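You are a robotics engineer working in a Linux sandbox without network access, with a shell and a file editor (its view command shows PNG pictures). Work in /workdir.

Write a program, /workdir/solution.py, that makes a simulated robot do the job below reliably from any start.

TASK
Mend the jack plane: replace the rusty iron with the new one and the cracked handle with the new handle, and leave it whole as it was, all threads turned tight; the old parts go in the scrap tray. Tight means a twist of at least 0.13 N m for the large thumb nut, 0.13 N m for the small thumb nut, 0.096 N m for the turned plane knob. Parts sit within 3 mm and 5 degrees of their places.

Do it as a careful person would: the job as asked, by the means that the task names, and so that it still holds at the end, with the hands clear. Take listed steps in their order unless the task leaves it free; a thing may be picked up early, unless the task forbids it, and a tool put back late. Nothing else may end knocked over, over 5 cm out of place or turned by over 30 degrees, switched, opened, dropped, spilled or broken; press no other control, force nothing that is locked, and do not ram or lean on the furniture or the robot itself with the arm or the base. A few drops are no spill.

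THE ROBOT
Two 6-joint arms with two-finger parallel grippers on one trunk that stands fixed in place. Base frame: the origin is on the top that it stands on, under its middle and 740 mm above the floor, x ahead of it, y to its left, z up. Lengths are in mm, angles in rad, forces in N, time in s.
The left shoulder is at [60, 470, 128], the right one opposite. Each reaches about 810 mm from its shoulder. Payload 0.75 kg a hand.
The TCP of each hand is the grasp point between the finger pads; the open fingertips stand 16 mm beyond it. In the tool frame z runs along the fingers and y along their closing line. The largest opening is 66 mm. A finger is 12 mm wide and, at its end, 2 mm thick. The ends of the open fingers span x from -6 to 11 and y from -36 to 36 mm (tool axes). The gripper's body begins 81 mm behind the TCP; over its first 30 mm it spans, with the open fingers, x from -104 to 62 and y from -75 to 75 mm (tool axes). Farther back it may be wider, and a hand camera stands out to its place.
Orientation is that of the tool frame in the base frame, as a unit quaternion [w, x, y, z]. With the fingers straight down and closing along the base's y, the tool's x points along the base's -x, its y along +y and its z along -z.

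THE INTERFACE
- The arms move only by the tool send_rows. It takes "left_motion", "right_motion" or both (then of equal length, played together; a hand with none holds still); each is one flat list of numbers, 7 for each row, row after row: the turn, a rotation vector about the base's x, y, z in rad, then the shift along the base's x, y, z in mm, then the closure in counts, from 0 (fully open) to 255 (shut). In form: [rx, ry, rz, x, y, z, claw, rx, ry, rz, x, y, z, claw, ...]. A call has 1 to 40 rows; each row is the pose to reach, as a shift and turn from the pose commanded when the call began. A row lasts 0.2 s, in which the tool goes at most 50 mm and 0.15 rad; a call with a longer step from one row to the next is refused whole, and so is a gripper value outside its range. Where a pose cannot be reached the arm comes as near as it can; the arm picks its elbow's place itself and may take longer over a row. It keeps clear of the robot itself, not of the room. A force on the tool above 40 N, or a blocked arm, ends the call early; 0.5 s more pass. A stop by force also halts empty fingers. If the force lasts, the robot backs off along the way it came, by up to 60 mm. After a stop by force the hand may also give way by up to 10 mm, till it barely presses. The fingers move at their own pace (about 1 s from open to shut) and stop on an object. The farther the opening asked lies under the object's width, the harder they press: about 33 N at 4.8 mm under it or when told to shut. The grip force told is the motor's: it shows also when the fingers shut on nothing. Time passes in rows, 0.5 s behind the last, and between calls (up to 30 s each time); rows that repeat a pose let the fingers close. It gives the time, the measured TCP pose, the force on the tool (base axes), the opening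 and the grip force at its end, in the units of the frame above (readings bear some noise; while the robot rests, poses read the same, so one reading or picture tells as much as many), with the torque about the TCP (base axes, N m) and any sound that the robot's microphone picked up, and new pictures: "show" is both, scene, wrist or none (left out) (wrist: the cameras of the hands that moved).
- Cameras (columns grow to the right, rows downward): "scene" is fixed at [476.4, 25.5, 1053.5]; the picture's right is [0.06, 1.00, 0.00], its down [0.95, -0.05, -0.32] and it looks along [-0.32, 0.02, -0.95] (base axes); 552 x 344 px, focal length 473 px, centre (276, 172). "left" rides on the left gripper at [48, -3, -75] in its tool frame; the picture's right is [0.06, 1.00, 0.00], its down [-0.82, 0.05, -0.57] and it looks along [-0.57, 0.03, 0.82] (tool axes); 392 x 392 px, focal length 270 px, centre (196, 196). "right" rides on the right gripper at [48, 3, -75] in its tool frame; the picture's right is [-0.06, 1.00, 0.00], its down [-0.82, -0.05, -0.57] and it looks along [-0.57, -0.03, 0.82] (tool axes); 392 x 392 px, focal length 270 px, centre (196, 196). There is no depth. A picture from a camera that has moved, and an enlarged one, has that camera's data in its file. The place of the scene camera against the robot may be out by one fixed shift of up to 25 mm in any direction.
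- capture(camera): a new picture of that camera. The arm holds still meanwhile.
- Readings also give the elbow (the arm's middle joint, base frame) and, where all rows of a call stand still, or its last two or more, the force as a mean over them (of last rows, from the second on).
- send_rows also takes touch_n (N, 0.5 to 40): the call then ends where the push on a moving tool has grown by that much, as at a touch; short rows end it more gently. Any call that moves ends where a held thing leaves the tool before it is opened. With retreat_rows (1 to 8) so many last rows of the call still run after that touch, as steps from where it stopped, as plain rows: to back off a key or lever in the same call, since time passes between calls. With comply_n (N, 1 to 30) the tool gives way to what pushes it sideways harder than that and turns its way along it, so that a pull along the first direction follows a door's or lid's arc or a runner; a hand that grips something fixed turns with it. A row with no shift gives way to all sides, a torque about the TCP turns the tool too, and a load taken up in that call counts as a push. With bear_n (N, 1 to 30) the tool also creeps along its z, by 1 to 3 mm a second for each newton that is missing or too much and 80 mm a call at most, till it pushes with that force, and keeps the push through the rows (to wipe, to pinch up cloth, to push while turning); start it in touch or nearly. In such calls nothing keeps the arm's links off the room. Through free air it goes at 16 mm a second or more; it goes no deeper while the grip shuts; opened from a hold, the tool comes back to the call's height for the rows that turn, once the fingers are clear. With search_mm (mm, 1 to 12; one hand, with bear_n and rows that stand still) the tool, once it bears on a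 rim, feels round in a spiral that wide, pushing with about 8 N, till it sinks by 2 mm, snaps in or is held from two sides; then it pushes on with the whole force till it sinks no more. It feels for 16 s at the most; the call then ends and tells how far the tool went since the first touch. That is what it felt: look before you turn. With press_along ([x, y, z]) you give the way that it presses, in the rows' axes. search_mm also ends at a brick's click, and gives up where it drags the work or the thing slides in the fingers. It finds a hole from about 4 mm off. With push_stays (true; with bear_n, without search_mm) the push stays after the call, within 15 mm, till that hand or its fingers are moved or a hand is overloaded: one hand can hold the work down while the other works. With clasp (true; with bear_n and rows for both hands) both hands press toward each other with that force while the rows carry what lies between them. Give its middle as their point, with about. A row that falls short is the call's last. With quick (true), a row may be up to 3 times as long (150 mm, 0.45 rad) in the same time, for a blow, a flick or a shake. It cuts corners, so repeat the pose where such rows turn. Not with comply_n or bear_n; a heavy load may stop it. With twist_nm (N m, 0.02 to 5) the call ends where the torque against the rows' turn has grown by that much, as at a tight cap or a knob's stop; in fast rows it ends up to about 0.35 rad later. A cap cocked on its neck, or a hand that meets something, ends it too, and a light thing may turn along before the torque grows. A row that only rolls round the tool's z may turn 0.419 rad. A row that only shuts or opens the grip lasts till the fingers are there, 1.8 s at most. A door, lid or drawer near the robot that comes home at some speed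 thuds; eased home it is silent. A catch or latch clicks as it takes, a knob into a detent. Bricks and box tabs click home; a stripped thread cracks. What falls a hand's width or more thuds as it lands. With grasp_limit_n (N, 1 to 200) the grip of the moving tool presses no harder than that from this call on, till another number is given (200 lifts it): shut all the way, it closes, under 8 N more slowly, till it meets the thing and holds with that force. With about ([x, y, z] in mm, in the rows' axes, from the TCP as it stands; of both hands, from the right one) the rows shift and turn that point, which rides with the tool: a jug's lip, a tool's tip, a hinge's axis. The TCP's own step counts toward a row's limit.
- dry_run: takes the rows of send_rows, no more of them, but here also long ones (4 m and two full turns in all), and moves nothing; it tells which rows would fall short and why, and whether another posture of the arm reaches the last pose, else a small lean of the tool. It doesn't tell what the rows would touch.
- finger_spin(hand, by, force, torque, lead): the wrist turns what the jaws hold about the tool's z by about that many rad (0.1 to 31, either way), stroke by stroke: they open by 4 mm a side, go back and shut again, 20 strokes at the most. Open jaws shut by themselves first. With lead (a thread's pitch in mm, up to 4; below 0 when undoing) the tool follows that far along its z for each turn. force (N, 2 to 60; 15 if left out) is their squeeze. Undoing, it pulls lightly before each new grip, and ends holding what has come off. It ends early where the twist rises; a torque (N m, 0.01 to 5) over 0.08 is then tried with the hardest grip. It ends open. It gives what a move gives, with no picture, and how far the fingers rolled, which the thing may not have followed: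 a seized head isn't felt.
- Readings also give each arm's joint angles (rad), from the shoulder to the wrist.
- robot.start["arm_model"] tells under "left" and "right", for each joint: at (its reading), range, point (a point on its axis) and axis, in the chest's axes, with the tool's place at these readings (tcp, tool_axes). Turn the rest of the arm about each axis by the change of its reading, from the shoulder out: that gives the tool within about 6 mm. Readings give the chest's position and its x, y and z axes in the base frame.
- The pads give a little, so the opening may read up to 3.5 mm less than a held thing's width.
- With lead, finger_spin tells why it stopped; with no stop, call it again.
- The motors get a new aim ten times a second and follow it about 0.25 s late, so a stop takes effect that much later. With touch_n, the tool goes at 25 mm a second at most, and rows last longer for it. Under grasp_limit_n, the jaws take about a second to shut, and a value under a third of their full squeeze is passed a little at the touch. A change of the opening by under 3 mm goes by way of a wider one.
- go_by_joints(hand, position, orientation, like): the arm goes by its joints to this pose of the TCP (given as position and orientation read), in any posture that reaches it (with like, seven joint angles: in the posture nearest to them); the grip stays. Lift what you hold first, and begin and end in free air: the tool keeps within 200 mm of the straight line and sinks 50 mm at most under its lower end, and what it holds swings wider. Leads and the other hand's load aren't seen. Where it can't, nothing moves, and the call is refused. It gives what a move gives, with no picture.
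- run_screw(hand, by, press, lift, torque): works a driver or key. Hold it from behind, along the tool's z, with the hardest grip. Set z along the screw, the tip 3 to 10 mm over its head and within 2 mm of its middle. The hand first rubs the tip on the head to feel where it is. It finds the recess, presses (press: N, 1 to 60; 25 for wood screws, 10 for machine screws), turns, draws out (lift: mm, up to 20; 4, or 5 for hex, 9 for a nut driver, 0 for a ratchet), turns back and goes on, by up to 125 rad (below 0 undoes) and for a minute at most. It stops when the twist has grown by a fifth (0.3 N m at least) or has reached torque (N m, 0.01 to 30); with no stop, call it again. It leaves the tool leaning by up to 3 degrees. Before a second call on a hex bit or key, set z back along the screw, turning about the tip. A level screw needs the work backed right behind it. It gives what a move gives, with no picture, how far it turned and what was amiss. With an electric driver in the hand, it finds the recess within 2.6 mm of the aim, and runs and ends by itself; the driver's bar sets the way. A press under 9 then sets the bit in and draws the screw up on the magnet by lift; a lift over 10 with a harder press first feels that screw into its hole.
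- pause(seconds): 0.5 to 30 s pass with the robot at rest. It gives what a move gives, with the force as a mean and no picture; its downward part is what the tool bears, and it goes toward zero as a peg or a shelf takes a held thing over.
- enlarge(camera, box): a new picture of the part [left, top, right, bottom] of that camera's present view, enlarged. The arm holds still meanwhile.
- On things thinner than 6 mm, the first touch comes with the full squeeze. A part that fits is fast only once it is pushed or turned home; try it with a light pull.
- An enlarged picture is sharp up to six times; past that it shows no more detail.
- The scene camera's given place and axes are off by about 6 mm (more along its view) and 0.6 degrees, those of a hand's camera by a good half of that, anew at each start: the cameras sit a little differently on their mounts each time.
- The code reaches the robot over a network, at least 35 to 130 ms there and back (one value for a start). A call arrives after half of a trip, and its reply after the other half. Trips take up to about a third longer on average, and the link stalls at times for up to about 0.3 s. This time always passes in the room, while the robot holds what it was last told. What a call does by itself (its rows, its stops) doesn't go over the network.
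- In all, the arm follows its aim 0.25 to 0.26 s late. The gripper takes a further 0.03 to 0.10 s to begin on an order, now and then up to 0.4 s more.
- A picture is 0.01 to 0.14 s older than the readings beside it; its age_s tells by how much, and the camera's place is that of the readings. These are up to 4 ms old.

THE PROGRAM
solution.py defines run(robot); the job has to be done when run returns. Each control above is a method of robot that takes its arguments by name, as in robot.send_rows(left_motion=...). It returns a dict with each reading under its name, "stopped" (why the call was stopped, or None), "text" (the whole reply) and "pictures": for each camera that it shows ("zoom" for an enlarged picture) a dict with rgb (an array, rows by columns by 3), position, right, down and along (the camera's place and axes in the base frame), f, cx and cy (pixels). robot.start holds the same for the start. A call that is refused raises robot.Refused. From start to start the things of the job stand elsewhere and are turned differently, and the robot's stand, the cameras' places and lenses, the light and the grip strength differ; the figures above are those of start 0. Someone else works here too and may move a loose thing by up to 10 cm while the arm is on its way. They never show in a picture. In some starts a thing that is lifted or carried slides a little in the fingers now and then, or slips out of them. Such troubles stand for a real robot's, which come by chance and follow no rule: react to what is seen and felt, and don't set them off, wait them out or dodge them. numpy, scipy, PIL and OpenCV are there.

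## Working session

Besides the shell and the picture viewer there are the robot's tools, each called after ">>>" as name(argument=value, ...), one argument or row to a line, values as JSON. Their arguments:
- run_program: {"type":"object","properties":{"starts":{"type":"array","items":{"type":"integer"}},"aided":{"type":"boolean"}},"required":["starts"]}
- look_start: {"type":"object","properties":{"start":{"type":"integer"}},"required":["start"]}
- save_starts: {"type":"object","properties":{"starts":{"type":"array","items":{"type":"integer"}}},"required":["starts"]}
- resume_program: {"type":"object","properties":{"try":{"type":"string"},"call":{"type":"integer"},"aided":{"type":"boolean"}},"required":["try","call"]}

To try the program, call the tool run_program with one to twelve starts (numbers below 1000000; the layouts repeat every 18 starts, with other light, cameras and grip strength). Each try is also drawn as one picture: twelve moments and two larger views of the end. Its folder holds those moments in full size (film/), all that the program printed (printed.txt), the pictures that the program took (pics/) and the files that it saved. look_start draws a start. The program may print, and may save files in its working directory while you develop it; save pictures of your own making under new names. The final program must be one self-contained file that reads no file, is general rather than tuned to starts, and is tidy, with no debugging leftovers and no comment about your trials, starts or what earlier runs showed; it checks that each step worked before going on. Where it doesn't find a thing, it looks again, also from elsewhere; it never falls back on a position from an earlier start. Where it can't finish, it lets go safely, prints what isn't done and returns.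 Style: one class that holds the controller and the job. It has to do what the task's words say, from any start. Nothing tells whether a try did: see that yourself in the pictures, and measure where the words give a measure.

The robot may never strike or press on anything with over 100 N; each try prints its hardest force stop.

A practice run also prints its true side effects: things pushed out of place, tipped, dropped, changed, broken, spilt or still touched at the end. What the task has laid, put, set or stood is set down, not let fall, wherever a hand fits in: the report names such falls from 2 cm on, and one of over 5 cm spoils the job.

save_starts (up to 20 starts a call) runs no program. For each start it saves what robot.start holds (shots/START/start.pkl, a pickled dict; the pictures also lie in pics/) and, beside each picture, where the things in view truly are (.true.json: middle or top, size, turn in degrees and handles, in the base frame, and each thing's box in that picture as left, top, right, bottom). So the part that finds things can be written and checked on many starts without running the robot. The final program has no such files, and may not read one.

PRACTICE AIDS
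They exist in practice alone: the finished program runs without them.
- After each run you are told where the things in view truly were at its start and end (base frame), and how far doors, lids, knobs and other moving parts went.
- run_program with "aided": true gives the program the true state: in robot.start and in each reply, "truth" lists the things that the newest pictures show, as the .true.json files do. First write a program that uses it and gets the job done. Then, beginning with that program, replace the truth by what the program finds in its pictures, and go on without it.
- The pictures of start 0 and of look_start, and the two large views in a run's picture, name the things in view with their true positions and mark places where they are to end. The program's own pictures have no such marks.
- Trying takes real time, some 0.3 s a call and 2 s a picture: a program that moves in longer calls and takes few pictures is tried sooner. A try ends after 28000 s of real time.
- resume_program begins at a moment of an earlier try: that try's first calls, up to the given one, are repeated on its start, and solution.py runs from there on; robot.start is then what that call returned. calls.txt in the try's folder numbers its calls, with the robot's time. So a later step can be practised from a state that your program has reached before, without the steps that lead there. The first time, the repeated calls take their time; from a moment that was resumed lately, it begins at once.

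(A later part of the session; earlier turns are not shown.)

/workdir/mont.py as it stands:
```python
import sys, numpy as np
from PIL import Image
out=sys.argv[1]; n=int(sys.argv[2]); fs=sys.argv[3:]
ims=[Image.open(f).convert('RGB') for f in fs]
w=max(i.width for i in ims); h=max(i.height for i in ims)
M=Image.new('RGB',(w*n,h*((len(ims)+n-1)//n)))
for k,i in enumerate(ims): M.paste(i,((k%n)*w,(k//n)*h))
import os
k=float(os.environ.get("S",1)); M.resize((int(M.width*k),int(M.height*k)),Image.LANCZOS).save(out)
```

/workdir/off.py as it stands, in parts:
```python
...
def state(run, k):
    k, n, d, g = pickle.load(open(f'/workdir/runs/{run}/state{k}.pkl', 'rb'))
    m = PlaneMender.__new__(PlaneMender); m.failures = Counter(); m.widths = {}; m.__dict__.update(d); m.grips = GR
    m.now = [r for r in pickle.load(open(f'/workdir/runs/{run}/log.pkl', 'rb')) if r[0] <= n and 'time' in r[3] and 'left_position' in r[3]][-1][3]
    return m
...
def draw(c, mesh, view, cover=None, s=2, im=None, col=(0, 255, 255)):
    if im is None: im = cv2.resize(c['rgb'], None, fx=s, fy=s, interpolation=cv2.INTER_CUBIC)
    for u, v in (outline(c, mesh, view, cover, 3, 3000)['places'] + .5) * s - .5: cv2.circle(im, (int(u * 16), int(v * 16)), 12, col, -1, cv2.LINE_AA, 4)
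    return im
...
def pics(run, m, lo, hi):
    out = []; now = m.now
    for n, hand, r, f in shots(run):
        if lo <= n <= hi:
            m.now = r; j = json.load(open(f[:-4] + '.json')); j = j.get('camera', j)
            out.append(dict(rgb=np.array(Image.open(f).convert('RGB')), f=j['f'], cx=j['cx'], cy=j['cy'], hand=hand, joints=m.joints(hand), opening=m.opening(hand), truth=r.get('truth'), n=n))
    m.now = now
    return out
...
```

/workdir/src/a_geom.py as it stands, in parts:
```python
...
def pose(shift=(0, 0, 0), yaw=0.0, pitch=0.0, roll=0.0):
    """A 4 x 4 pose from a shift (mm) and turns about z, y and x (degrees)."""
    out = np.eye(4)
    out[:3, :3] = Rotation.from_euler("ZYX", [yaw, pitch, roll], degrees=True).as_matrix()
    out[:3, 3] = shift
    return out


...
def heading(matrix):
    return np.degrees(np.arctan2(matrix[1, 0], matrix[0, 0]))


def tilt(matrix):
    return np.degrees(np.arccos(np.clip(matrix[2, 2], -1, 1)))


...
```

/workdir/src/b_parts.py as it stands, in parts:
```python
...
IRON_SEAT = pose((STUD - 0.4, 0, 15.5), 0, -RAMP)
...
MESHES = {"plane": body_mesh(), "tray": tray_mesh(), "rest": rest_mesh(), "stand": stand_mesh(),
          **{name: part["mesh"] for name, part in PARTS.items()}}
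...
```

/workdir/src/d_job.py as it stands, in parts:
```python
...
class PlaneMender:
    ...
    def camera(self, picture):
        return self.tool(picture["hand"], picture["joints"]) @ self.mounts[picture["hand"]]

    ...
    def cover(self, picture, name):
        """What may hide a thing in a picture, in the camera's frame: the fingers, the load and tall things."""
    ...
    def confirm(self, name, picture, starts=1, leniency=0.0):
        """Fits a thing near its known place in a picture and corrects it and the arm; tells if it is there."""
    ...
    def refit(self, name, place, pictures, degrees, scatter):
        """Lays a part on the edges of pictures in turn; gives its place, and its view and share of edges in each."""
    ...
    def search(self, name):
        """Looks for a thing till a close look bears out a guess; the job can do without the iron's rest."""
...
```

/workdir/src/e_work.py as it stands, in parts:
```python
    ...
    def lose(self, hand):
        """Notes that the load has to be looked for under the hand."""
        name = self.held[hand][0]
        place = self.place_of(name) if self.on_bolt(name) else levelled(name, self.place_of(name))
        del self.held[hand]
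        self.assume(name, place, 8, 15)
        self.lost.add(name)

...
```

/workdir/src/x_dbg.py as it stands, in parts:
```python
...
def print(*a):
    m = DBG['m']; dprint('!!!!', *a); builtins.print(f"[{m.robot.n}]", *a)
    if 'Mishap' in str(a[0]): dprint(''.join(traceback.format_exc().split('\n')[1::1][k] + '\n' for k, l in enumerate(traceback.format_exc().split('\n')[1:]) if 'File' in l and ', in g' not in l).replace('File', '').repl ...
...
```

>>> run_program(
  starts=[248,246,247,249,250,251,252,254,255,259],
  aided=true,
)

```text
start 248: the program ran to its end; ended at 1950 s after 913 calls; force stops 0; side effects: none; picture: runs/052_start248/film.png
truly, at the start (base frame, mm): jack plane middle [109.0, 36.0, 54.0], turned 99.0 degrees; new iron middle [103.0, 286.0, 14.0], turned 112.0 degrees; lever cap middle [113.0, 14.0, 26.0], turned 99.0 degrees; new handle middle [240.0, 95.0, 47.0], turned 114.0 degrees; turned plane knob middle [128.0, -82.0, 32.0], turned 99.0 degrees; large thumb nut middle [112.0, 20.0, 50.0], turned 99.0 degrees; small thumb nut middle [94.0, 133.0, 107.0], turned 99.0 degrees; rusty iron middle [112.0, 20.0, 16.0], turned 99.0 degrees; cracked handle middle [94.0, 133.0, 53.0], turned 99.0 degrees; scrap top [160.0, -230.0, 4.0], turned 90.0 degrees; scrap tray middle [160.0, -230.0, 14.0], turned 90.0 degrees; iron rest middle [76.0, 274.0, 6.0], turned 112.0 degrees
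truly, at the end (base frame, mm): jack plane middle [107.0, 25.0, 54.0], turned 97.0 degrees; new iron middle [109.0, 7.0, 16.0], turned 97.0 degrees; lever cap middle [110.0, 2.0, 26.0], turned 97.0 degrees; new handle middle [96.0, 122.0, 53.0], turned 97.0 degrees; turned plane knob middle [121.0, -94.0, 32.0], turned 97.0 degrees; large thumb nut middle [109.0, 9.0, 50.0], turned -38.0 degrees; small thumb nut middle [95.0, 122.0, 107.0], turned -139.0 degrees; rusty iron middle [220.0, -230.0, 6.0], turned -90.0 degrees; cracked handle middle [161.0, -244.0, 51.0], turned -90.0 degrees; scrap top [160.0, -230.0, 4.0], turned 90.0 degrees; scrap tray middle [160.0, -230.0, 14.0], turned 90.0 degrees; iron rest middle [76.0, 274.0, 6.0], turned 112.0 degrees
[156] Mishap: the left arm stopped in row 32 (left hand): the held thing left the tool; the commanded pose is now the measured one.
[188] Mishap: INJECTED drop of cap at lift, height 16.
[249] Mishap: INJECTED drop of rusty iron at lift, height 28.
[344] Mishap: INJECTED drop of new iron at fit, height 58.
[387] Mishap: INJECTED drop of cap at fit, height 55.
[657] Mishap: INJECTED drop of cracked handle at lift, height 108.
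[732] Mishap: INJECTED drop of new handle at fit, height 95.
[913] The plane is mended.

start 246: the program ran to its end; ended at 1943 s after 882 calls; force stops 0; side effects: none; picture: runs/052_start246/film.png
truly, at the start (base frame, mm): jack plane middle [114.0, -17.0, 54.0], turned 82.0 degrees; new iron middle [115.0, 311.0, 14.0], turned 84.0 degrees; lever cap middle [111.0, -40.0, 26.0], turned 82.0 degrees; new handle middle [-5.0, 156.0, 47.0], turned -178.0 degrees; turned plane knob middle [97.0, -136.0, 32.0], turned 82.0 degrees; large thumb nut middle [112.0, -33.0, 50.0], turned 82.0 degrees; small thumb nut middle [128.0, 80.0, 107.0], turned 82.0 degrees; rusty iron middle [112.0, -34.0, 16.0], turned 82.0 degrees; cracked handle middle [128.0, 80.0, 53.0], turned 82.0 degrees; scrap top [160.0, -280.0, 4.0], turned 90.0 degrees; scrap tray middle [160.0, -280.0, 14.0], turned 90.0 degrees; iron rest middle [85.0, 314.0, 6.0], turned 84.0 degrees
truly, at the end (base frame, mm): jack plane middle [115.0, -32.0, 54.0], turned 79.0 degrees; new iron middle [113.0, -49.0, 16.0], turned 79.0 degrees; lever cap middle [111.0, -55.0, 26.0], turned 79.0 degrees; new handle middle [135.0, 64.0, 53.0], turned 78.0 degrees; turned plane knob middle [92.0, -150.0, 32.0], turned 79.0 degrees; large thumb nut middle [112.0, -47.0, 50.0], turned 48.0 degrees; small thumb nut middle [134.0, 64.0, 107.0], turned 141.0 degrees; rusty iron middle [207.0, -282.0, 6.0], turned 91.0 degrees; cracked handle middle [115.0, -239.0, 51.0], turned -180.0 degrees; scrap top [160.0, -280.0, 4.0], turned 90.0 degrees; scrap tray middle [160.0, -280.0, 14.0], turned 90.0 degrees; iron rest middle [85.0, 314.0, 6.0], turned 84.0 degrees
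[162] Mishap: INJECTED drop of cap at lift, height 27.
[214] Mishap: INJECTED drop of rusty iron at lift, height 28.
[311] Mishap: INJECTED drop of new iron at fit, height 33.
[368] Mishap: INJECTED drop of cap at fit, height 27.
[590] Mishap: INJECTED drop of cracked handle at lift, height 68.
[661] Mishap: INJECTED drop of new handle at fit, height 123.
[882] The plane is mended.

start 247: the program ran to its end; ended at 1895 s after 897 calls; force stops 0; side effects: none; picture: runs/052_start247/film.png
truly, at the start (base frame, mm): jack plane middle [164.0, 83.0, 54.0], turned 107.0 degrees; new iron middle [301.0, 309.0, 14.0], turned 82.0 degrees; lever cap middle [170.0, 61.0, 26.0], turned 107.0 degrees; new handle middle [127.0, 333.0, 47.0], turned -109.0 degrees; turned plane knob middle [198.0, -32.0, 32.0], turned 107.0 degrees; large thumb nut middle [168.0, 67.0, 50.0], turned 107.0 degrees; small thumb nut middle [135.0, 177.0, 107.0], turned 107.0 degrees; rusty iron middle [168.0, 67.0, 16.0], turned 107.0 degrees; cracked handle middle [135.0, 177.0, 53.0], turned 107.0 degrees; scrap top [210.0, -230.0, 4.0], turned 90.0 degrees; iron rest middle [272.0, 313.0, 6.0], turned 82.0 degrees; scrap tray middle [210.0, -230.0, 14.0], turned 90.0 degrees
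truly, at the end (base frame, mm): jack plane middle [159.0, 93.0, 54.0], turned 106.0 degrees; new iron middle [164.0, 76.0, 16.0], turned 107.0 degrees; lever cap middle [165.0, 71.0, 26.0], turned 104.0 degrees; new handle middle [132.0, 187.0, 53.0], turned 106.0 degrees; turned plane knob middle [191.0, -22.0, 32.0], turned 106.0 degrees; large thumb nut middle [163.0, 78.0, 50.0], turned 145.0 degrees; small thumb nut middle [132.0, 188.0, 107.0], turned -97.0 degrees; rusty iron middle [255.0, -227.0, 6.0], turned -90.0 degrees; cracked handle middle [164.0, -189.0, 51.0], turned 0.0 degrees; scrap top [210.0, -230.0, 4.0], turned 90.0 degrees; iron rest middle [272.0, 313.0, 6.0], turned 82.0 degrees; scrap tray middle [210.0, -230.0, 14.0], turned 90.0 degrees
[158] Mishap: INJECTED drop of cap at lift, height 38.
[223] Mishap: INJECTED drop of rusty iron at lift, height 40.
[285] Mishap: INJECTED drop of new iron at fit, height 59.
[340] Mishap: INJECTED drop of cap at fit, height 26.
[567] Mishap: INJECTED drop of cracked handle at lift, height 105.
[673] Mishap: INJECTED drop of new handle at fit, height 94.
[897] The plane is mended.

start 249: the program ran to its end; ended at 2045 s after 929 calls; force stops 0; side effects: none; picture: runs/052_start249/film.png
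truly, at the start (base frame, mm): jack plane middle [139.0, 92.0, 54.0], turned 78.0 degrees; new iron middle [262.0, 335.0, 14.0], turned 89.0 degrees; lever cap middle [135.0, 70.0, 26.0], turned 78.0 degrees; new handle middle [91.0, 114.0, 30.0], turned 141.0 degrees; turned plane knob middle [115.0, -26.0, 32.0], turned 78.0 degrees; large thumb nut middle [136.0, 76.0, 50.0], turned 78.0 degrees; small thumb nut middle [159.0, 188.0, 107.0], turned 78.0 degrees; rusty iron middle [136.0, 75.0, 16.0], turned 78.0 degrees; cracked handle middle [159.0, 188.0, 53.0], turned 78.0 degrees; scrap top [160.0, -230.0, 4.0], turned 90.0 degrees; iron rest middle [232.0, 336.0, 6.0], turned 89.0 degrees; scrap tray middle [160.0, -230.0, 14.0], turned 90.0 degrees
truly, at the end (base frame, mm): jack plane middle [141.0, 104.0, 54.0], turned 76.0 degrees; new iron middle [137.0, 87.0, 16.0], turned 76.0 degrees; lever cap middle [136.0, 81.0, 26.0], turned 76.0 degrees; new handle middle [165.0, 200.0, 53.0], turned 77.0 degrees; turned plane knob middle [112.0, -13.0, 32.0], turned 76.0 degrees; large thumb nut middle [137.0, 88.0, 50.0], turned 111.0 degrees; small thumb nut middle [164.0, 199.0, 107.0], turned -175.0 degrees; rusty iron middle [227.0, -230.0, 6.0], turned -90.0 degrees; cracked handle middle [119.0, -189.0, 51.0], turned 0.0 degrees; scrap top [165.0, -231.0, 4.0], turned 91.0 degrees; iron rest middle [232.0, 336.0, 6.0], turned 89.0 degrees; scrap tray middle [165.0, -231.0, 14.0], turned 91.0 degrees
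[219] Mishap: INJECTED drop of cap at lift, height 27.
[278] Mishap: INJECTED drop of rusty iron at lift, height 14.
[356] Mishap: INJECTED drop of new iron at fit, height 31.
[396] Mishap: INJECTED drop of cap at fit, height 58.
[664] Mishap: INJECTED drop of cracked handle at lift, height 67.
[762] Mishap: INJECTED drop of new handle at fit, height 120.
[929] The plane is mended.

start 250: the program ran to its end; ended at 2189 s after 715 calls; force stops 0; side effects: none; picture: runs/052_start250/film.png
truly, at the start (base frame, mm): jack plane middle [198.0, -7.0, 54.0], turned 97.0 degrees; new iron middle [208.0, 346.0, 14.0], turned 106.0 degrees; lever cap middle [201.0, -29.0, 26.0], turned 97.0 degrees; new handle middle [57.0, 128.0, 47.0], turned -160.0 degrees; turned plane knob middle [214.0, -126.0, 32.0], turned 97.0 degrees; large thumb nut middle [200.0, -23.0, 50.0], turned 97.0 degrees; small thumb nut middle [185.0, 90.0, 107.0], turned 97.0 degrees; rusty iron middle [200.0, -23.0, 16.0], turned 97.0 degrees; cracked handle middle [185.0, 90.0, 53.0], turned 97.0 degrees; scrap top [210.0, -280.0, 4.0], turned 90.0 degrees; scrap tray middle [210.0, -280.0, 14.0], turned 90.0 degrees; iron rest middle [180.0, 337.0, 6.0], turned 106.0 degrees
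truly, at the end (base frame, mm): jack plane middle [198.0, -9.0, 54.0], turned 97.0 degrees; new iron middle [191.0, -35.0, 34.0], turned 102.0 degrees; lever cap middle [91.0, -121.0, 9.0], turned 1.0 degrees; new handle middle [57.0, 128.0, 47.0], turned -160.0 degrees; turned plane knob middle [213.0, -128.0, 32.0], turned 97.0 degrees; large thumb nut middle [299.0, -22.0, 7.0], turned 108.0 degrees; small thumb nut middle [186.0, 89.0, 107.0], turned 97.0 degrees; rusty iron middle [258.0, -280.0, 6.0], turned 90.0 degrees; cracked handle middle [186.0, 89.0, 53.0], turned 97.0 degrees; scrap top [210.0, -280.0, 4.0], turned 90.0 degrees; iron rest middle [180.0, 337.0, 6.0], turned 106.0 degrees; scrap tray middle [210.0, -280.0, 14.0], turned 90.0 degrees
[165] Mishap: INJECTED drop of cap at lift, height 27.
[220] Mishap: INJECTED drop of rusty iron at lift, height 42.
[308] Mishap: INJECTED drop of new iron at fit, height 59.
[368] Mishap: the new iron is not to be found.
[429] Mishap: the new iron is not to be found.
[505] Mishap: the new iron is not to be found.
[575] Mishap: the new iron is not to be found.
[649] Mishap: the new iron is not to be found.
[713] Mishap: the new iron is not to be found.
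[715] Not done: fit new iron, fit cap, screw on large nut, set aside small nut, scrap cracked handle, fit new handle, screw on small nut, screw on knob, screw on large nut.

start 251: the program ran to its end; ended at 2256 s after 1047 calls; force stops 0; side effects: none; picture: runs/052_start251/film.png
truly, at the start (base frame, mm): jack plane middle [166.0, 23.0, 54.0], turned 77.0 degrees; new iron middle [184.0, 303.0, 14.0], turned 64.0 degrees; lever cap middle [161.0, 2.0, 26.0], turned 77.0 degrees; new handle middle [10.0, 128.0, 47.0], turned 116.0 degrees; turned plane knob middle [140.0, -94.0, 32.0], turned 77.0 degrees; large thumb nut middle [162.0, 8.0, 50.0], turned 77.0 degrees; small thumb nut middle [187.0, 119.0, 107.0], turned 77.0 degrees; rusty iron middle [162.0, 7.0, 16.0], turned 77.0 degrees; cracked handle middle [187.0, 119.0, 53.0], turned 77.0 degrees; scrap top [160.0, -280.0, 4.0], turned 90.0 degrees; iron rest middle [157.0, 316.0, 6.0], turned 64.0 degrees; scrap tray middle [160.0, -280.0, 14.0], turned 90.0 degrees
truly, at the end (base frame, mm): jack plane middle [163.0, 27.0, 54.0], turned 79.0 degrees; new iron middle [160.0, 10.0, 16.0], turned 79.0 degrees; lever cap middle [158.0, 4.0, 26.0], turned 79.0 degrees; new handle middle [182.0, 122.0, 53.0], turned 80.0 degrees; turned plane knob middle [140.0, -91.0, 32.0], turned 79.0 degrees; large thumb nut middle [160.0, 11.0, 50.0], turned -105.0 degrees; small thumb nut middle [182.0, 123.0, 107.0], turned -55.0 degrees; rusty iron middle [208.0, -278.0, 6.0], turned 90.0 degrees; cracked handle middle [114.0, -280.0, 51.0], turned 90.0 degrees; scrap top [160.0, -280.0, 4.0], turned 90.0 degrees; iron rest middle [157.0, 316.0, 6.0], turned 64.0 degrees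; scrap tray middle [160.0, -280.0, 14.0], turned 90.0 degrees
[161] Mishap: INJECTED drop of cap at lift, height 38.
[222] Mishap: INJECTED drop of rusty iron at lift, height 26.
[248] Mishap: the right arm stopped in row 8 (right hand): the held thing left the tool; the commanded pose is now the measured one.
[336] Mishap: INJECTED drop of new iron at fit, height 30.
[377] Mishap: INJECTED drop of cap at fit, height 57.
[731] Mishap: INJECTED drop of cracked handle at lift, height 55.
[848] Mishap: INJECTED drop of new handle at fit, height 93.
[869] Mishap: the small nut is not where it was.
[1047] The plane is mended.

start 252: the program ran to its end; ended at 902 s after 341 calls; force stops 0; side effects: none; picture: runs/052_start252/film.png
truly, at the start (base frame, mm): jack plane middle [164.0, -20.0, 54.0], turned 113.0 degrees; new iron middle [243.0, 322.0, 14.0], turned 75.0 degrees; lever cap middle [173.0, -41.0, 26.0], turned 113.0 degrees; new handle middle [53.0, 199.0, 47.0], turned -3.0 degrees; turned plane knob middle [212.0, -130.0, 32.0], turned 113.0 degrees; large thumb nut middle [171.0, -35.0, 50.0], turned 113.0 degrees; small thumb nut middle [126.0, 70.0, 107.0], turned 113.0 degrees; rusty iron middle [171.0, -35.0, 16.0], turned 113.0 degrees; cracked handle middle [126.0, 70.0, 53.0], turned 113.0 degrees; scrap top [210.0, -280.0, 4.0], turned 90.0 degrees; scrap tray middle [210.0, -280.0, 14.0], turned 90.0 degrees; iron rest middle [214.0, 330.0, 6.0], turned 75.0 degrees
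truly, at the end (base frame, mm): jack plane middle [165.0, -22.0, 54.0], turned 113.0 degrees; new iron middle [170.0, -49.0, 34.0], turned 133.0 degrees; lever cap middle [95.0, -115.0, 9.0], turned -46.0 degrees; new handle middle [53.0, 199.0, 47.0], turned -3.0 degrees; turned plane knob middle [211.0, -132.0, 32.0], turned 113.0 degrees; large thumb nut middle [258.0, 5.0, 7.0], turned 63.0 degrees; small thumb nut middle [127.0, 69.0, 107.0], turned 113.0 degrees; rusty iron middle [260.0, -277.0, 6.0], turned 91.0 degrees; cracked handle middle [127.0, 69.0, 53.0], turned 113.0 degrees; scrap top [210.0, -280.0, 4.0], turned 90.0 degrees; plane leaflet middle [-177.0, -68.0, 133.0], turned 88.0 degrees; scrap tray middle [210.0, -280.0, 14.0], turned 90.0 degrees
[157] Mishap: INJECTED drop of cap at lift, height 27.
[217] Mishap: INJECTED drop of rusty iron at lift, height 39.
[277] Mishap: INJECTED drop of new iron at fit, height 55.
[336] Mishap: the left arm has no clear way.
[337] Mishap: the left arm has no clear way.
[338] Mishap: the left arm has no clear way.
[339] Mishap: the left arm has no clear way.
[340] Mishap: the left arm has no clear way.
[341] Mishap: the left arm has no clear way.
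[341] Mishap: the left arm has no clear way.
[341] Mishap: the left arm has no clear way.
[341] Mishap: the left arm has no clear way.
[341] Mishap: the left arm has no clear way.
[341] Mishap: the left arm has no clear way.
[341] Mishap: the left arm has no clear way.
[341] Mishap: the left arm has no clear way.
[341] Not done: fit new iron, fit cap, screw on large nut, set aside small nut, scrap cracked handle, fit new handle, screw on small nut, screw on knob, screw on large nut.

start 254: the program ran to its end; ended at 2008 s after 682 calls; force stops 0; side effects: none; picture: runs/052_start254/film.png
truly, at the start (base frame, mm): jack plane middle [161.0, 28.0, 54.0], turned 111.0 degrees; new iron middle [262.0, 318.0, 14.0], turned 107.0 degrees; lever cap middle [170.0, 7.0, 26.0], turned 111.0 degrees; new handle middle [33.0, 146.0, 47.0], turned -96.0 degrees; turned plane knob middle [205.0, -84.0, 32.0], turned 111.0 degrees; large thumb nut middle [167.0, 13.0, 50.0], turned 111.0 degrees; small thumb nut middle [125.0, 119.0, 107.0], turned 111.0 degrees; rusty iron middle [167.0, 13.0, 16.0], turned 111.0 degrees; cracked handle middle [125.0, 119.0, 53.0], turned 111.0 degrees; scrap top [160.0, -230.0, 4.0], turned 90.0 degrees; iron rest middle [233.0, 309.0, 6.0], turned 107.0 degrees; scrap tray middle [160.0, -230.0, 14.0], turned 90.0 degrees
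truly, at the end (base frame, mm): jack plane middle [161.0, 31.0, 54.0], turned 112.0 degrees; new iron middle [182.0, -18.0, 35.0], turned 111.0 degrees; lever cap middle [229.0, 172.0, 9.0], turned 174.0 degrees; new handle middle [33.0, 146.0, 47.0], turned -96.0 degrees; turned plane knob middle [206.0, -80.0, 32.0], turned 112.0 degrees; large thumb nut middle [238.0, 76.0, 7.0], turned 12.0 degrees; small thumb nut middle [124.0, 121.0, 107.0], turned 112.0 degrees; rusty iron middle [114.0, -230.0, 6.0], turned 90.0 degrees; cracked handle middle [124.0, 121.0, 53.0], turned 112.0 degrees; scrap top [160.0, -230.0, 4.0], turned 90.0 degrees; iron rest middle [233.0, 309.0, 6.0], turned 107.0 degrees; scrap tray middle [160.0, -230.0, 14.0], turned 90.0 degrees
[167] Mishap: INJECTED drop of cap at lift, height 40.
[227] Mishap: INJECTED drop of rusty iron at lift, height 38.
[289] Mishap: INJECTED drop of new iron at fit, height 59.
[345] Mishap: the new iron is not to be found.
[409] Mishap: the new iron is not to be found.
[473] Mishap: the new iron is not to be found.
[541] Mishap: the new iron is not to be found.
[611] Mishap: the new iron is not to be found.
[681] Mishap: the new iron is not to be found.
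[682] Not done: fit new iron, fit cap, screw on large nut, set aside small nut, scrap cracked handle, fit new handle, screw on small nut, screw on knob, screw on large nut.

start 255: the program ran to its end; ended at 1085 s after 383 calls; force stops 0; side effects: none; picture: runs/052_start255/film.png
truly, at the start (base frame, mm): jack plane middle [145.0, 60.0, 54.0], turned 100.0 degrees; new iron middle [214.0, 352.0, 14.0], turned 101.0 degrees; lever cap middle [149.0, 38.0, 26.0], turned 100.0 degrees; new handle middle [274.0, 29.0, 47.0], turned 114.0 degrees; turned plane knob middle [166.0, -58.0, 32.0], turned 100.0 degrees; large thumb nut middle [147.0, 44.0, 50.0], turned 100.0 degrees; small thumb nut middle [127.0, 156.0, 107.0], turned 100.0 degrees; rusty iron middle [148.0, 43.0, 16.0], turned 100.0 degrees; cracked handle middle [127.0, 156.0, 53.0], turned 100.0 degrees; scrap top [160.0, -230.0, 4.0], turned 90.0 degrees; scrap tray middle [160.0, -230.0, 14.0], turned 90.0 degrees; iron rest middle [184.0, 346.0, 6.0], turned 101.0 degrees
truly, at the end (base frame, mm): jack plane middle [144.0, 62.0, 54.0], turned 100.0 degrees; new iron middle [149.0, 27.0, 40.0], turned 100.0 degrees; lever cap middle [10.0, 178.0, 9.0], turned 1.0 degrees; new handle middle [274.0, 29.0, 47.0], turned 114.0 degrees; turned plane knob middle [165.0, -56.0, 32.0], turned 100.0 degrees; large thumb nut middle [235.0, 129.0, 7.0], turned -102.0 degrees; small thumb nut middle [127.0, 158.0, 107.0], turned 100.0 degrees; rusty iron middle [216.0, -226.0, 6.0], turned 91.0 degrees; cracked handle middle [127.0, 158.0, 53.0], turned 100.0 degrees; scrap top [160.0, -230.0, 4.0], turned 90.0 degrees; plane leaflet middle [-196.0, 127.0, 133.0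], turned 88.0 degrees; iron rest middle [185.0, 346.0, 6.0], turned 101.0 degrees; scrap tray middle [160.0, -230.0, 14.0], turned 90.0 degrees
[154] Mishap: INJECTED drop of cap at lift, height 28.
[221] Mishap: INJECTED drop of rusty iron at lift, height 41.
[280] Mishap: INJECTED drop of new iron at fit, height 60.
[332] Mishap: the new iron is not to be found.
[379] Mishap: the right arm has no clear way.
[380] Mishap: the right arm has no clear way.
[381] Mishap: the right arm has no clear way.
[382] Mishap: the right arm has no clear way.
[383] Mishap: the right arm has no clear way.
[383] Mishap: the right arm has no clear way.
[383] Mishap: the right arm has no clear way.
[383] Mishap: the right arm has no clear way.
[383] Mishap: the right arm has no clear way.
[383] Mishap: the right arm has no clear way.
[383] Mishap: the right arm has no clear way.
[383] Mishap: the right arm has no clear way.
[383] Not done: fit new iron, fit cap, screw on large nut, set aside small nut, scrap cracked handle, fit new handle, screw on small nut, screw on knob, screw on large nut.

start 259: the program ran to its end; ended at 1831 s after 862 calls; force stops 0; side effects: none; picture: runs/052_start259/film.png
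truly, at the start (base frame, mm): jack plane middle [111.0, -23.0, 54.0], turned -94.0 degrees; new iron middle [36.0, -264.0, 14.0], turned -114.0 degrees; lever cap middle [113.0, -1.0, 26.0], turned -94.0 degrees; new handle middle [208.0, -319.0, 47.0], turned 31.0 degrees; turned plane knob middle [120.0, 96.0, 32.0], turned -94.0 degrees; large thumb nut middle [113.0, -7.0, 50.0], turned -94.0 degrees; small thumb nut middle [104.0, -121.0, 107.0], turned -94.0 degrees; rusty iron middle [113.0, -7.0, 16.0], turned -94.0 degrees; cracked handle middle [104.0, -121.0, 53.0], turned -94.0 degrees; scrap top [40.0, 230.0, 4.0], turned -90.0 degrees; plane leaflet middle [333.0, 23.0, 133.0], turned -90.0 degrees; scrap tray middle [40.0, 230.0, 14.0], turned -90.0 degrees; iron rest middle [63.0, -277.0, 6.0], turned -114.0 degrees
truly, at the end (base frame, mm): jack plane middle [110.0, -15.0, 54.0], turned -95.0 degrees; new iron middle [112.0, 3.0, 16.0], turned -95.0 degrees; lever cap middle [112.0, 8.0, 26.0], turned -95.0 degrees; new handle middle [101.0, -112.0, 53.0], turned -95.0 degrees; turned plane knob middle [121.0, 105.0, 32.0], turned -95.0 degrees; large thumb nut middle [111.0, 1.0, 50.0], turned 164.0 degrees; small thumb nut middle [101.0, -113.0, 107.0], turned -165.0 degrees; rusty iron middle [-9.0, 226.0, 6.0], turned -90.0 degrees; cracked handle middle [84.0, 188.0, 51.0], turned 180.0 degrees; scrap top [40.0, 230.0, 4.0], turned -90.0 degrees; iron rest middle [64.0, -276.0, 6.0], turned -114.0 degrees
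[172] Mishap: INJECTED drop of cap at lift, height 37.
[230] Mishap: INJECTED drop of rusty iron at lift, height 41.
[298] Mishap: INJECTED drop of new iron at fit, height 29.
[341] Mishap: INJECTED drop of cap at fit, height 57.
[629] Mishap: INJECTED drop of cracked handle at lift, height 41.
[701] Mishap: INJECTED drop of new handle at fit, height 94.
[862] The plane is mended.
```

```bash
cd /workdir; grep -c INJECTED runs/052*/printed.txt | tr '\n' ' '; for r in 252 255; do grep -B14 -m1 "no clear way" runs/052_start$r/log.txt | cut -c1-190;  grep -A8 -m1 "no clear way" runs/052_start$r/log.txt | tr -s ' \n' ' '; echo; done
```

```text
runs/052_start246/printed.txt:6 runs/052_start247/printed.txt:6 runs/052_start248/printed.txt:6 runs/052_start249/printed.txt:6 runs/052_start250/printed.txt:3 runs/052_start251/printed.txt:6 runs/052_start252/printed.txt:3 runs/052_start254/printed.txt:3 runs/052_start255/printed.txt:3 runs/052_start259/printed.txt:6 [326-326 t854] candidates new iron [-97.4  76.7   0.6] y-88.7 t4.8 ; [-97.7  77.7   0.6] y88.5 t3.7 TRUE new iron [170, -49, 34] 133 73
   fit o104 confirm new iron share 0.85 step [ 0.3 -0.7 -1.6] [-10.2   1.5  -1.2]
[327-328 t863] travel left at [-99. 167. 216.] miss [ 0.1 -0.1  0.3] [-0.9 -0.9 -1.5] F [0.7, 1.8, -1.3] w 66.0
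   fit o105 confirm new iron share 0.63 step [-0.4 -1.9 -2.7] [10.5  3.  -2.1]
[326-329 t864] study left new iron False [-98.6  67.    0.1] y89.7 t4.7 fitted False TRUE new iron [170, -49, 34] 133 73
   fit o106 confirm plane share 0.89 step [0.  0.  0.1] [ 0.1 -0.9 -1.8]
[329-331 t874] travel left at [290. 330. 316.] miss [0.3 0.3 0.1] [ 0.3 -1.4 -1. ] F [-0.5, 0.8, -0.6] w 66.0
[332-332 t875] candidates new iron [-214.3  122.    -0.1] y-3.0 t0.7 ; [-134.6  140.9   44.5] y177.1 t3.7 ; [-154.   131.1   24. ] y173.0 t9.0 TRUE new iron [170, -49, 34] 133 73
   fit o107 confirm new iron share 0.69 step [ 0.7 -8.5 -3.8] [-12.3   3.3  -5.8]
[333-334 t885] travel left at [-153.  119.  216.] miss [0.3 0.1 0.1] [-0.  -1.3 -0.1] F [0.3, 0.5, -0.8] w 66.0
   fit o108 confirm new iron share 0.66 step [-1.2  2.1  1.6] [-14.7  -2.4   5.2]
[332-335 t886] study left new iron False [-202.7  118.5   -5.3] y173.1 t8.0 fitted False TRUE new iron [170, -49, 34] 133 73
[335-335 t886] tumbled new iron [ -69.  -122.8  109.9] y-1.0 t125.4 ; [ -68.2 -125.6  105.1] y171.8 t117.3
   fit o109 confirm new iron share 0.75 step [ 6.1 -1.4  0.5] [-7.6  4.6  6.3]
!!!! Mishap: the left arm has no clear way.
!!!! Mishap: the left arm has no clear way. "", line 2060, in attempt "", line 2183, in recover "", line 2053, in recover "", line 1409, in search "", line 1318, in study "", line 1219, in views "", line 1022, in travel "", line 1030, in park 
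[366-366 t1022] candidates new iron [-65.3 229.9  41. ] y76.9 t8.8 ; [-87.6 248.2  21.9] y85.0 t3.5 ; [-113.5  281.9   -1. ] y83.0 t7.1 TRUE new iron [149, 27, 40] 100 40
   fit o120 confirm new iron share 0.84 step [ 0.5 -2.2 -2.2] [ 1.9  3.1 -2.5]
[367-368 t1030] travel right at [ 310. -430.  316.] miss [ 0.1  0.3 -0.1] [ 0.3  0.3 -1.1] F [0.6, -0.1, 0.3] w 66.1
[367-370 t1041] travel left at [-18. 233. 216.] miss [ 0.6 -0.1 -0.1] [-0.3 -0.2 -2.9] F [-1.5, -1.7, 1.5] w 66.1
   fit o121 confirm new iron share 0.51 step [ 4.  -3.1 -1.2] [13.8 36.2 -5.4]
[366-371 t1042] study left new iron False [-67.7 232.7  38.9] y74.6 t11.0 fitted False TRUE new iron [149, 27, 40] 100 40
   fit o122 confirm plane share 0.93 step [-0.   0.1 -0.1] [-0.5 -2.7 -2. ]
[371-373 t1053] travel left at [310. 430. 316.] miss [0.  0.2 0.2] [ 1.1 -0.8 -0.8] F [0.0, -0.6, 1.0] w 66.1
[371-374 t1061] travel right at [ 290. -330.  316.] miss [-0.2  0.1  0.2] [ 1.1  1.5 -0.1] F [-1.1, -1.0, -2.2] w 66.1
[375-375 t1062] candidates new iron [-213.7  -69.8   20.6] y-5.1 t4.4 ; [-219.9  -61.5    7.7] y-0.2 t5.9 ; [-169.8  -84.5   42.7] y-2.6 t2.3 TRUE new iron [149, 27, 40] 100 40
   fit o123 confirm new iron share 0.77 step [-3.8 -8.   4.6] [-11.2  -4.4  -6.9]
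[376-377 t1077] travel right at [-153. -153.  216.] miss [-0.1  0.1 -0.1] [ 0.2 -0.5 -0.1] F [-1.2, 1.2, 0.9] w 66.1
   fit o124 confirm new iron share 0.52 step [-3.4  1.1 -0.7] [-8.4 -1.6  7. ]
[375-378 t1078] study right new iron False [-202.6  -66.5   15.3] y-179.8 t7.7 fitted False TRUE new iron [149, 27, 40] 100 40
!!!! Mishap: the right arm has no clear way.
!!!! Mishap: the right arm has no clear way. "", line 2060, in attempt "", line 2183, in recover "", line 2053, in recover "", line 1405, in search "", line 1229, in overview "", line 1022, in travel "", line 1030, in park "", line 1025, in travel 
```

```bash
cd /workdir && cat > t_j.py <<'E'
from off import *
ims=[]
for r,k,n in ((250,'6r308',308),(252,'6r277',277),(254,'6r289',289),(255,'6r280',280)):
    run=f'052_start{r}'; m=state(run,k); P=pics(run,m,n+1,n+22)[:4]
    print(r,[p['n'] for p in P],[ {k:v for k,v in t.items() if k in('centre','yaw','tilt','axes','quat')} for t in P[0]['truth'] if t['name']=='new iron'])
    ims.append(np.hstack([p['rgb'][:260] for p in P]))
cv2.imwrite('m.jpg',np.vstack(ims)[...,::-1])
E
python3 t_j.py; for r in 250 252 254 255; do grep "tumbled new iron" runs/052_start$r/log.txt | head -3| cut -c1-150; done
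```

```text
250 [314, 316, 318, 323] [{'centre': [191.0, -35.0, 34.0], 'yaw': 102.0, 'tilt': 66}]
252 [284, 287, 289, 291] [{'centre': [170.0, -49.0, 34.0], 'yaw': 133.0, 'tilt': 73}]
254 [294, 296, 298, 300] [{'centre': [182.0, -18.0, 35.0], 'yaw': 111.0, 'tilt': 27}]
255 [285, 287, 289, 291] [{'centre': [149.0, 27.0, 40.0], 'yaw': 100.0, 'tilt': 40}]
[326-326 t793] tumbled new iron [358.7 129.9 101.2] y111.4 t125.1 ; [359.7 129.7 100. ] y-67.6 t123.8
[368-368 t947] tumbled new iron [ -53.5 -113.6  158.2] y-4.0 t56.8 ; [ -82.2 -170.7  100.7] y9.9 t125.8
[391-391 t1019] tumbled new iron [395.5 -39.1  20. ] y97.3 t136.3 ; [379.8 -46.5  33.1] y-86.7 t140.9
[291-291 t722] tumbled new iron [379.5 -36.9  51.5] y95.1 t40.6 ; [369.3 -49.7  66.6] y-96.6 t137.5
[335-335 t886] tumbled new iron [ -69.  -122.8  109.9] y-1.0 t125.4 ; [ -68.2 -125.6  105.1] y171.8 t117.3
[300-300 t756] tumbled new iron [336.5 -28.2  32.8] y-98.7 t145.3 ; [336.5 -22.   32.6] y81.6 t34.2
[341-341 t891] tumbled new iron [ -92.4 -137.1   97.8] y26.8 t131.3 ; [ -80.9 -122.   113.1] y-1.4 t117.8
[366-366 t978] tumbled new iron [327.   55.9  49.4] y-91.0 t139.7 ; [348.4  40.4  74.7] y154.6 t138.3
[291-291 t715] tumbled new iron [329.7 -18.7  67.7] y66.9 t144.4 ; [326.  -23.5  61.3] y-112.0 t143.1
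[331-331 t858] tumbled new iron [-201.7   -5.5   17.8] y-80.9 t129.3 ; [-198.6  -15.7   16.3] y-102.0 t135.0
[352-352 t974] tumbled new iron [333.1 -19.3  66.8] y-105.6 t40.0 ; [344.3 -26.1  97.5] y-3.2 t36.8
```

View /workdir/m.jpg

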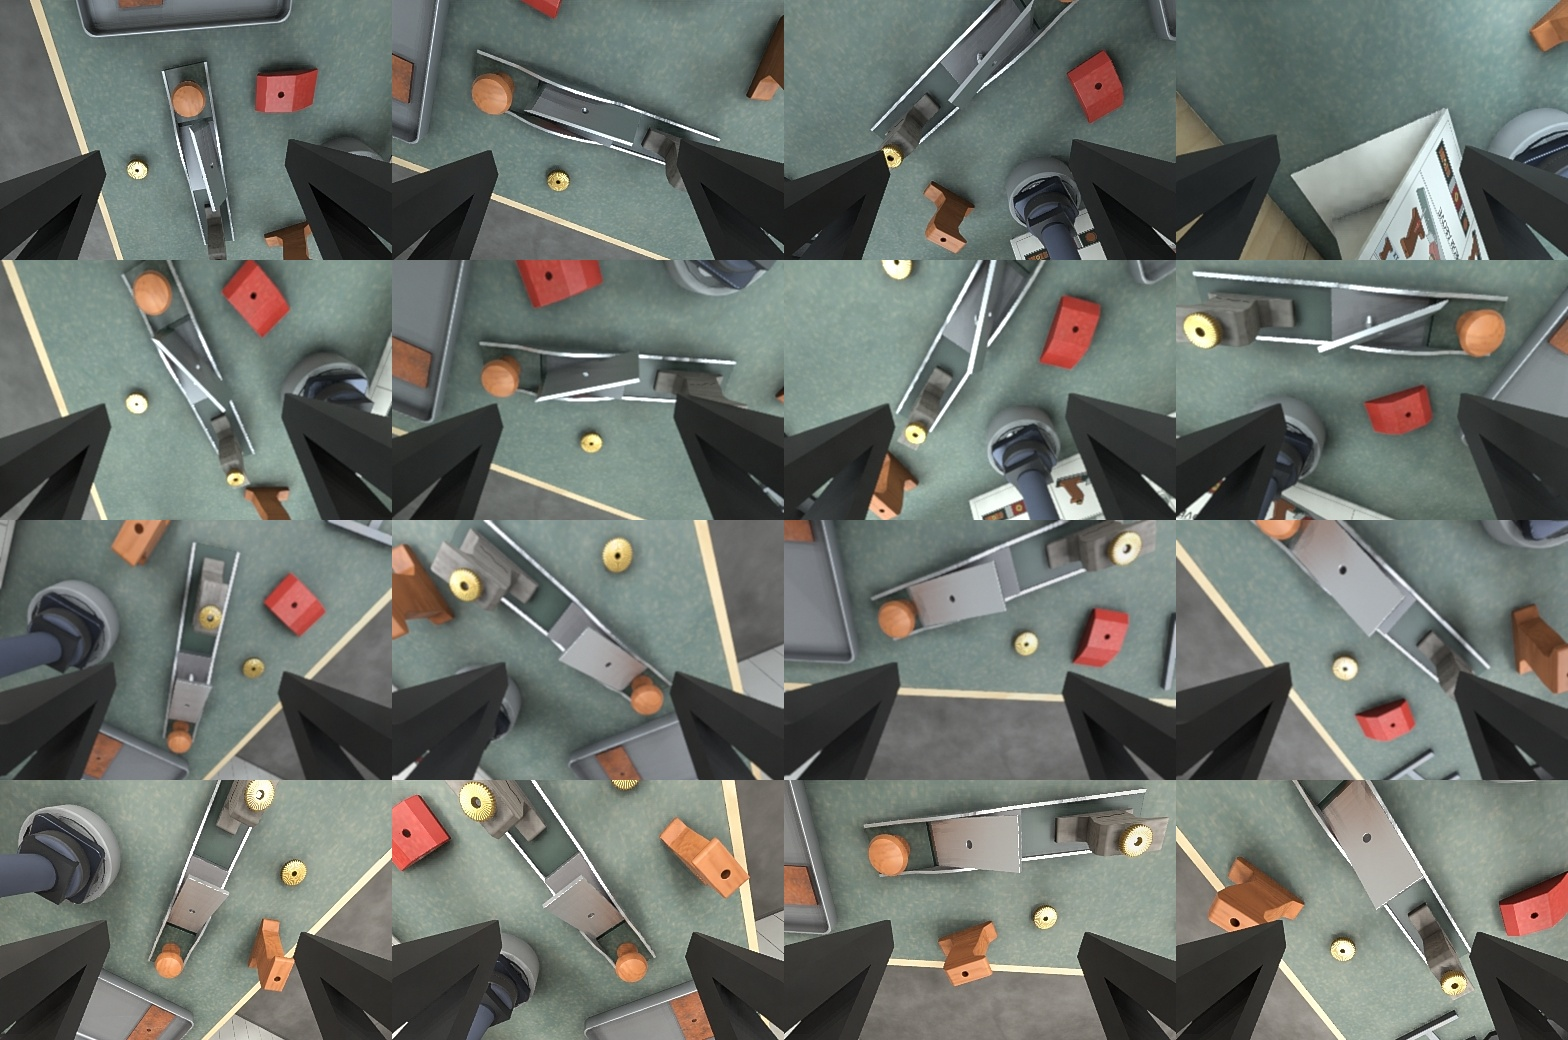

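```bash
cd /workdir && python3 - <<'E'
import glob,re,collections,numpy as np
sh=collections.defaultdict(list)
for f in sorted(glob.glob('runs/052*/log.txt')):
    L=open(f).read().split('\n'); part=None; k=0
    while k<len(L)-1:
        l=L[k]
        if l.startswith('===='): part=' '.join(l.split()[2:5]).replace(' call','')
        s=re.search(r'look \w+ (\w+) .*shows (\S+)',l)
        if s: sh[part,s[1]].append(float(s[2]))
        a=re.search(r'inspect  share (\S+)',l); b=re.search(r'inspect  share (\S+)',L[k+1])
        if a and b:
            if 'nut' not in part and float(b[1])>float(a[1])+0.055: print(f[5:17],part,l[6:].replace('inspect  share','')[:11],'|',L[k+1][6:].replace('inspect  share',''))
            k+=1
        k+=1
for p,v in sh.items(): print(p,len(v),np.percentile(v,[0,3,10,25,50]).round(3), (np.array(v)<0.04).sum())
E
grep -c " thread " runs/052*/log.txt | tr '\n' ' '
```

```text
052_start246 fit cap  o121  0.82 |  o122  0.91 step [-0.3  0.7  0.1] [-0.5 -0.1 -0.4]
052_start246 scrap cracked handle  o184  0.73 |  o185  0.90 step [0.1 0.6 0.2] [-0.3  1.2 -0.3]
052_start247 fit cap  o107  0.82 |  o108  0.89 step [-0.2  0.7  0. ] [-0.5 -0.1 -0.3]
052_start247 fit cap  o110  0.80 |  o111  0.92 step [ 0.1  0.6 -0.1] [-0.5  0.  -0.3]
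052_start251 set_aside cap  o063  0.74 |  o064  0.80 step [0.3 0.7 0.1] [-0.9 -0.2 -0.2]
052_start251 fit new iron  o098  0.90 |  o099  0.96 step [ 1.2 -0.1  0.1] [-0.7 -0.3 -0.1]
052_start251 scrap cracked handle  o237  0.89 |  o238  0.95 step [-0.2  0.8  0.2] [-1.  -0.1 -1.5]
052_start251 fit new handle  o246  0.88 |  o247  0.99 step [0.1 0.3 0.3] [-0.2  0.3 -4.8]
052_start254 set_aside cap  o052  0.37 |  o053  0.55 step [ -3.  -11.9   3.7] [-1.8 -0.9 -7.5]
052_start259 scrap rusty iron  o077  0.41 |  o078  1.00 step [ -1.5 -10.4  -1.2] [ -3.1   1.1 -12.9]
('set_aside large nut', 'plane') 10 [0.414 0.415 0.418 0.476 0.528] 0
('scrap rusty iron', 'tray') 10 [0.08  0.094 0.126 0.138 0.15 ] 0
('fit new iron', 'plane') 18 [0.077 0.08  0.086 0.128 0.186] 0
('fit cap', 'plane') 34 [0.199 0.201 0.211 0.221 0.262] 0
('screw_on large nut', 'plane') 25 [0.409 0.41  0.417 0.431 0.486] 0
('set_aside small nut', 'plane') 6 [0.282 0.284 0.288 0.294 0.296] 0
('scrap cracked handle', 'tray') 6 [0.259 0.265 0.28  0.311 0.355] 0
('fit new handle', 'plane') 23 [0.059 0.087 0.104 0.13  0.168] 0
('screw_on small nut', 'plane') 24 [0.258 0.261 0.273 0.28  0.298] 0
runs/052_start246/log.txt:5 runs/052_start247/log.txt:5 runs/052_start248/log.txt:4 runs/052_start249/log.txt:4 runs/052_start250/log.txt:0 runs/052_start251/log.txt:5 runs/052_start252/log.txt:0 runs/052_start254/log.txt:0 runs/052_start255/log.txt:0 runs/052_start259/log.txt:5 
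```

```bash
cd /workdir && python3 - <<'E'
import glob,re,collections,numpy as np
for f in sorted(glob.glob('runs/0[345]*/log.txt')):
    L=open(f).read().split('\n'); tk=None
    for k,l in enumerate(L):
        m=re.match(r'\[\d+-\d+ t(\d+)\] take \w+ ([a-z ]+) ',l)
        if m: tk=(int(m[1]),m[2],k)
        if 'Mishap' in l and ('held thing left' in l or 'left the fingers' in l) and tk and 'iron' in tk[1]:
            steps=[re.match(r'\[\d+-\d+ t(\d+)\] (\w+)',x) for x in L[tk[2]+1:k]]
            nxt=next((x for x in L[k:] if 'TRUE' in x and 'iron' in x.split('TRUE')[1] or 'TRUE rusty' in x),'')
            print(f[5:17],tk[1],' '.join(s[2][:2] for s in steps if s),nxt.split('TRUE')[-1], 'OK' if 'mended' in L[-2]+L[-3]+''.join(x for x in L if x.startswith('!!!!')) else 'FAIL')
E
```

```text
031_start144 rusty iron   rusty iro [171, -37, 16] 112 12 OK
045_start212 new iron gl gl gl  new iron [153, 307, 2] 6 0 OK
052_start251 rusty iron gl gl  rusty iro [161, 10, 16] 76 12 OK
```

```bash
cd /workdir && cat > t_j.py <<'E'
from off import *
import sys
ims=[]
cases={0:(250,'6r308',308,318),1:(252,'6r277',277,291),2:(254,'6r289',289,300),3:(255,'6r280',280,291)}
r,k,n,hi=cases[int(sys.argv[1])]
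run=f'052_start{r}'; m=state(run,k); P=pics(run,m,n+1,hi)
for h in list(m.held): m.lose(h)
for p in P: m.confirm('plane',p,12)
dice=np.random.default_rng(0); t=time.time(); found=[]; name='new iron'
for x,y,z,yaw,pitch,roll in dice.uniform((-35,-12,15,-20,-35,-80),(10,12,28,20,5,80),(150,6)):
    place=m.places['plane']@pose(IRON_SEAT[:3,3]+(x,y,z),yaw,pitch,roll)
    place,_,shares=m.refit(name,place,P,10,0.7)
    found.append((np.mean(shares),place,shares))
found.sort(key=first,reverse=True)
print(r,round(time.time()-t),[ {k:v for k,v in t.items() if k in('centre','yaw','tilt')} for t in P[0]['truth'] if t['name']=='new iron'])
for s,pl,sh in found[:6]: print('  ',round(s,2),pl[:3,3].round(0),round(heading(pl)),round(tilt(pl)),np.round(sh,2))
pickle.dump(found,open(f'/tmp/f{r}.pkl','wb'))
cv2.imwrite(f'/tmp/j{sys.argv[1]}.jpg',np.hstack([draw(p,MESHES[name],inv(m.camera(p))@found[0][1],m.cover(p,name),1)[:260] for p in P])[...,::-1])
E
nproc; for k in 0 1 2 3; do OMP_NUM_THREADS=1 python3 t_j.py $k > /tmp/j$k.txt & done; wait; cat /tmp/j?.txt; python3 mont.py m.jpg 1 /tmp/j?.jpg
```

```text
2
250 18 [{'centre': [191.0, -35.0, 34.0], 'yaw': 102.0, 'tilt': 66}]
   0.9 [204. -32.  31.] 102 86 [0.98 0.88 0.84]
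   0.88 [193. -35.  33.] 102 65 [0.89 0.91 0.84]
   0.84 [207. -53.  26.] 102 89 [0.84 0.83 0.86]
   0.78 [214. -25.  36.] 102 57 [0.74 0.9  0.7 ]
   0.77 [215. -25.  36.] 102 54 [0.79 0.8  0.71]
   0.73 [203. -23.  35.] 102 95 [0.95 0.53 0.73]
252 21 [{'centre': [170.0, -49.0, 34.0], 'yaw': 133.0, 'tilt': 73}]
   0.87 [172. -49.  34.] 133 73 [0.88 0.89 0.85 0.87]
   0.64 [176. -38.  31.] 112 4 [0.63 0.49 0.67 0.78]
   0.6 [185. -70.  30.] 112 11 [0.68 0.55 0.63 0.54]
   0.6 [178. -44.  27.] 112 11 [0.71 0.4  0.71 0.57]
   0.6 [185. -69.  30.] 112 9 [0.67 0.55 0.62 0.55]
   0.59 [175. -47.  36.] 113 8 [0.69 0.53 0.65 0.49]
254 23 [{'centre': [182.0, -18.0, 35.0], 'yaw': 111.0, 'tilt': 27}]
   0.85 [181. -16.  34.] 112 26 [0.88 0.83 0.84 0.87]
   0.85 [181. -16.  34.] 112 26 [0.87 0.8  0.82 0.91]
   0.85 [181. -16.  34.] 112 26 [0.86 0.82 0.83 0.88]
   0.84 [181. -16.  34.] 112 26 [0.82 0.8  0.82 0.9 ]
   0.83 [181. -16.  34.] 112 26 [0.82 0.8  0.8  0.89]
   0.82 [181. -16.  35.] 112 27 [0.8  0.79 0.79 0.9 ]
255 23 [{'centre': [149.0, 27.0, 40.0], 'yaw': 100.0, 'tilt': 40}]
   0.94 [156.  25.  39.] 100 39 [0.96 0.91 0.92 0.98]
   0.94 [156.  25.  39.] 100 39 [0.96 0.92 0.92 0.96]
   0.94 [156.  25.  39.] 100 40 [0.96 0.94 0.91 0.94]
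   0.9 [157.  22.  39.] 100 36 [0.93 0.89 0.89 0.88]
   0.78 [158.  26.  40.] 105 40 [0.81 0.72 0.81 0.76]
   0.75 [157.  26.  36.] 100 39 [0.72 0.65 0.82 0.82]
```

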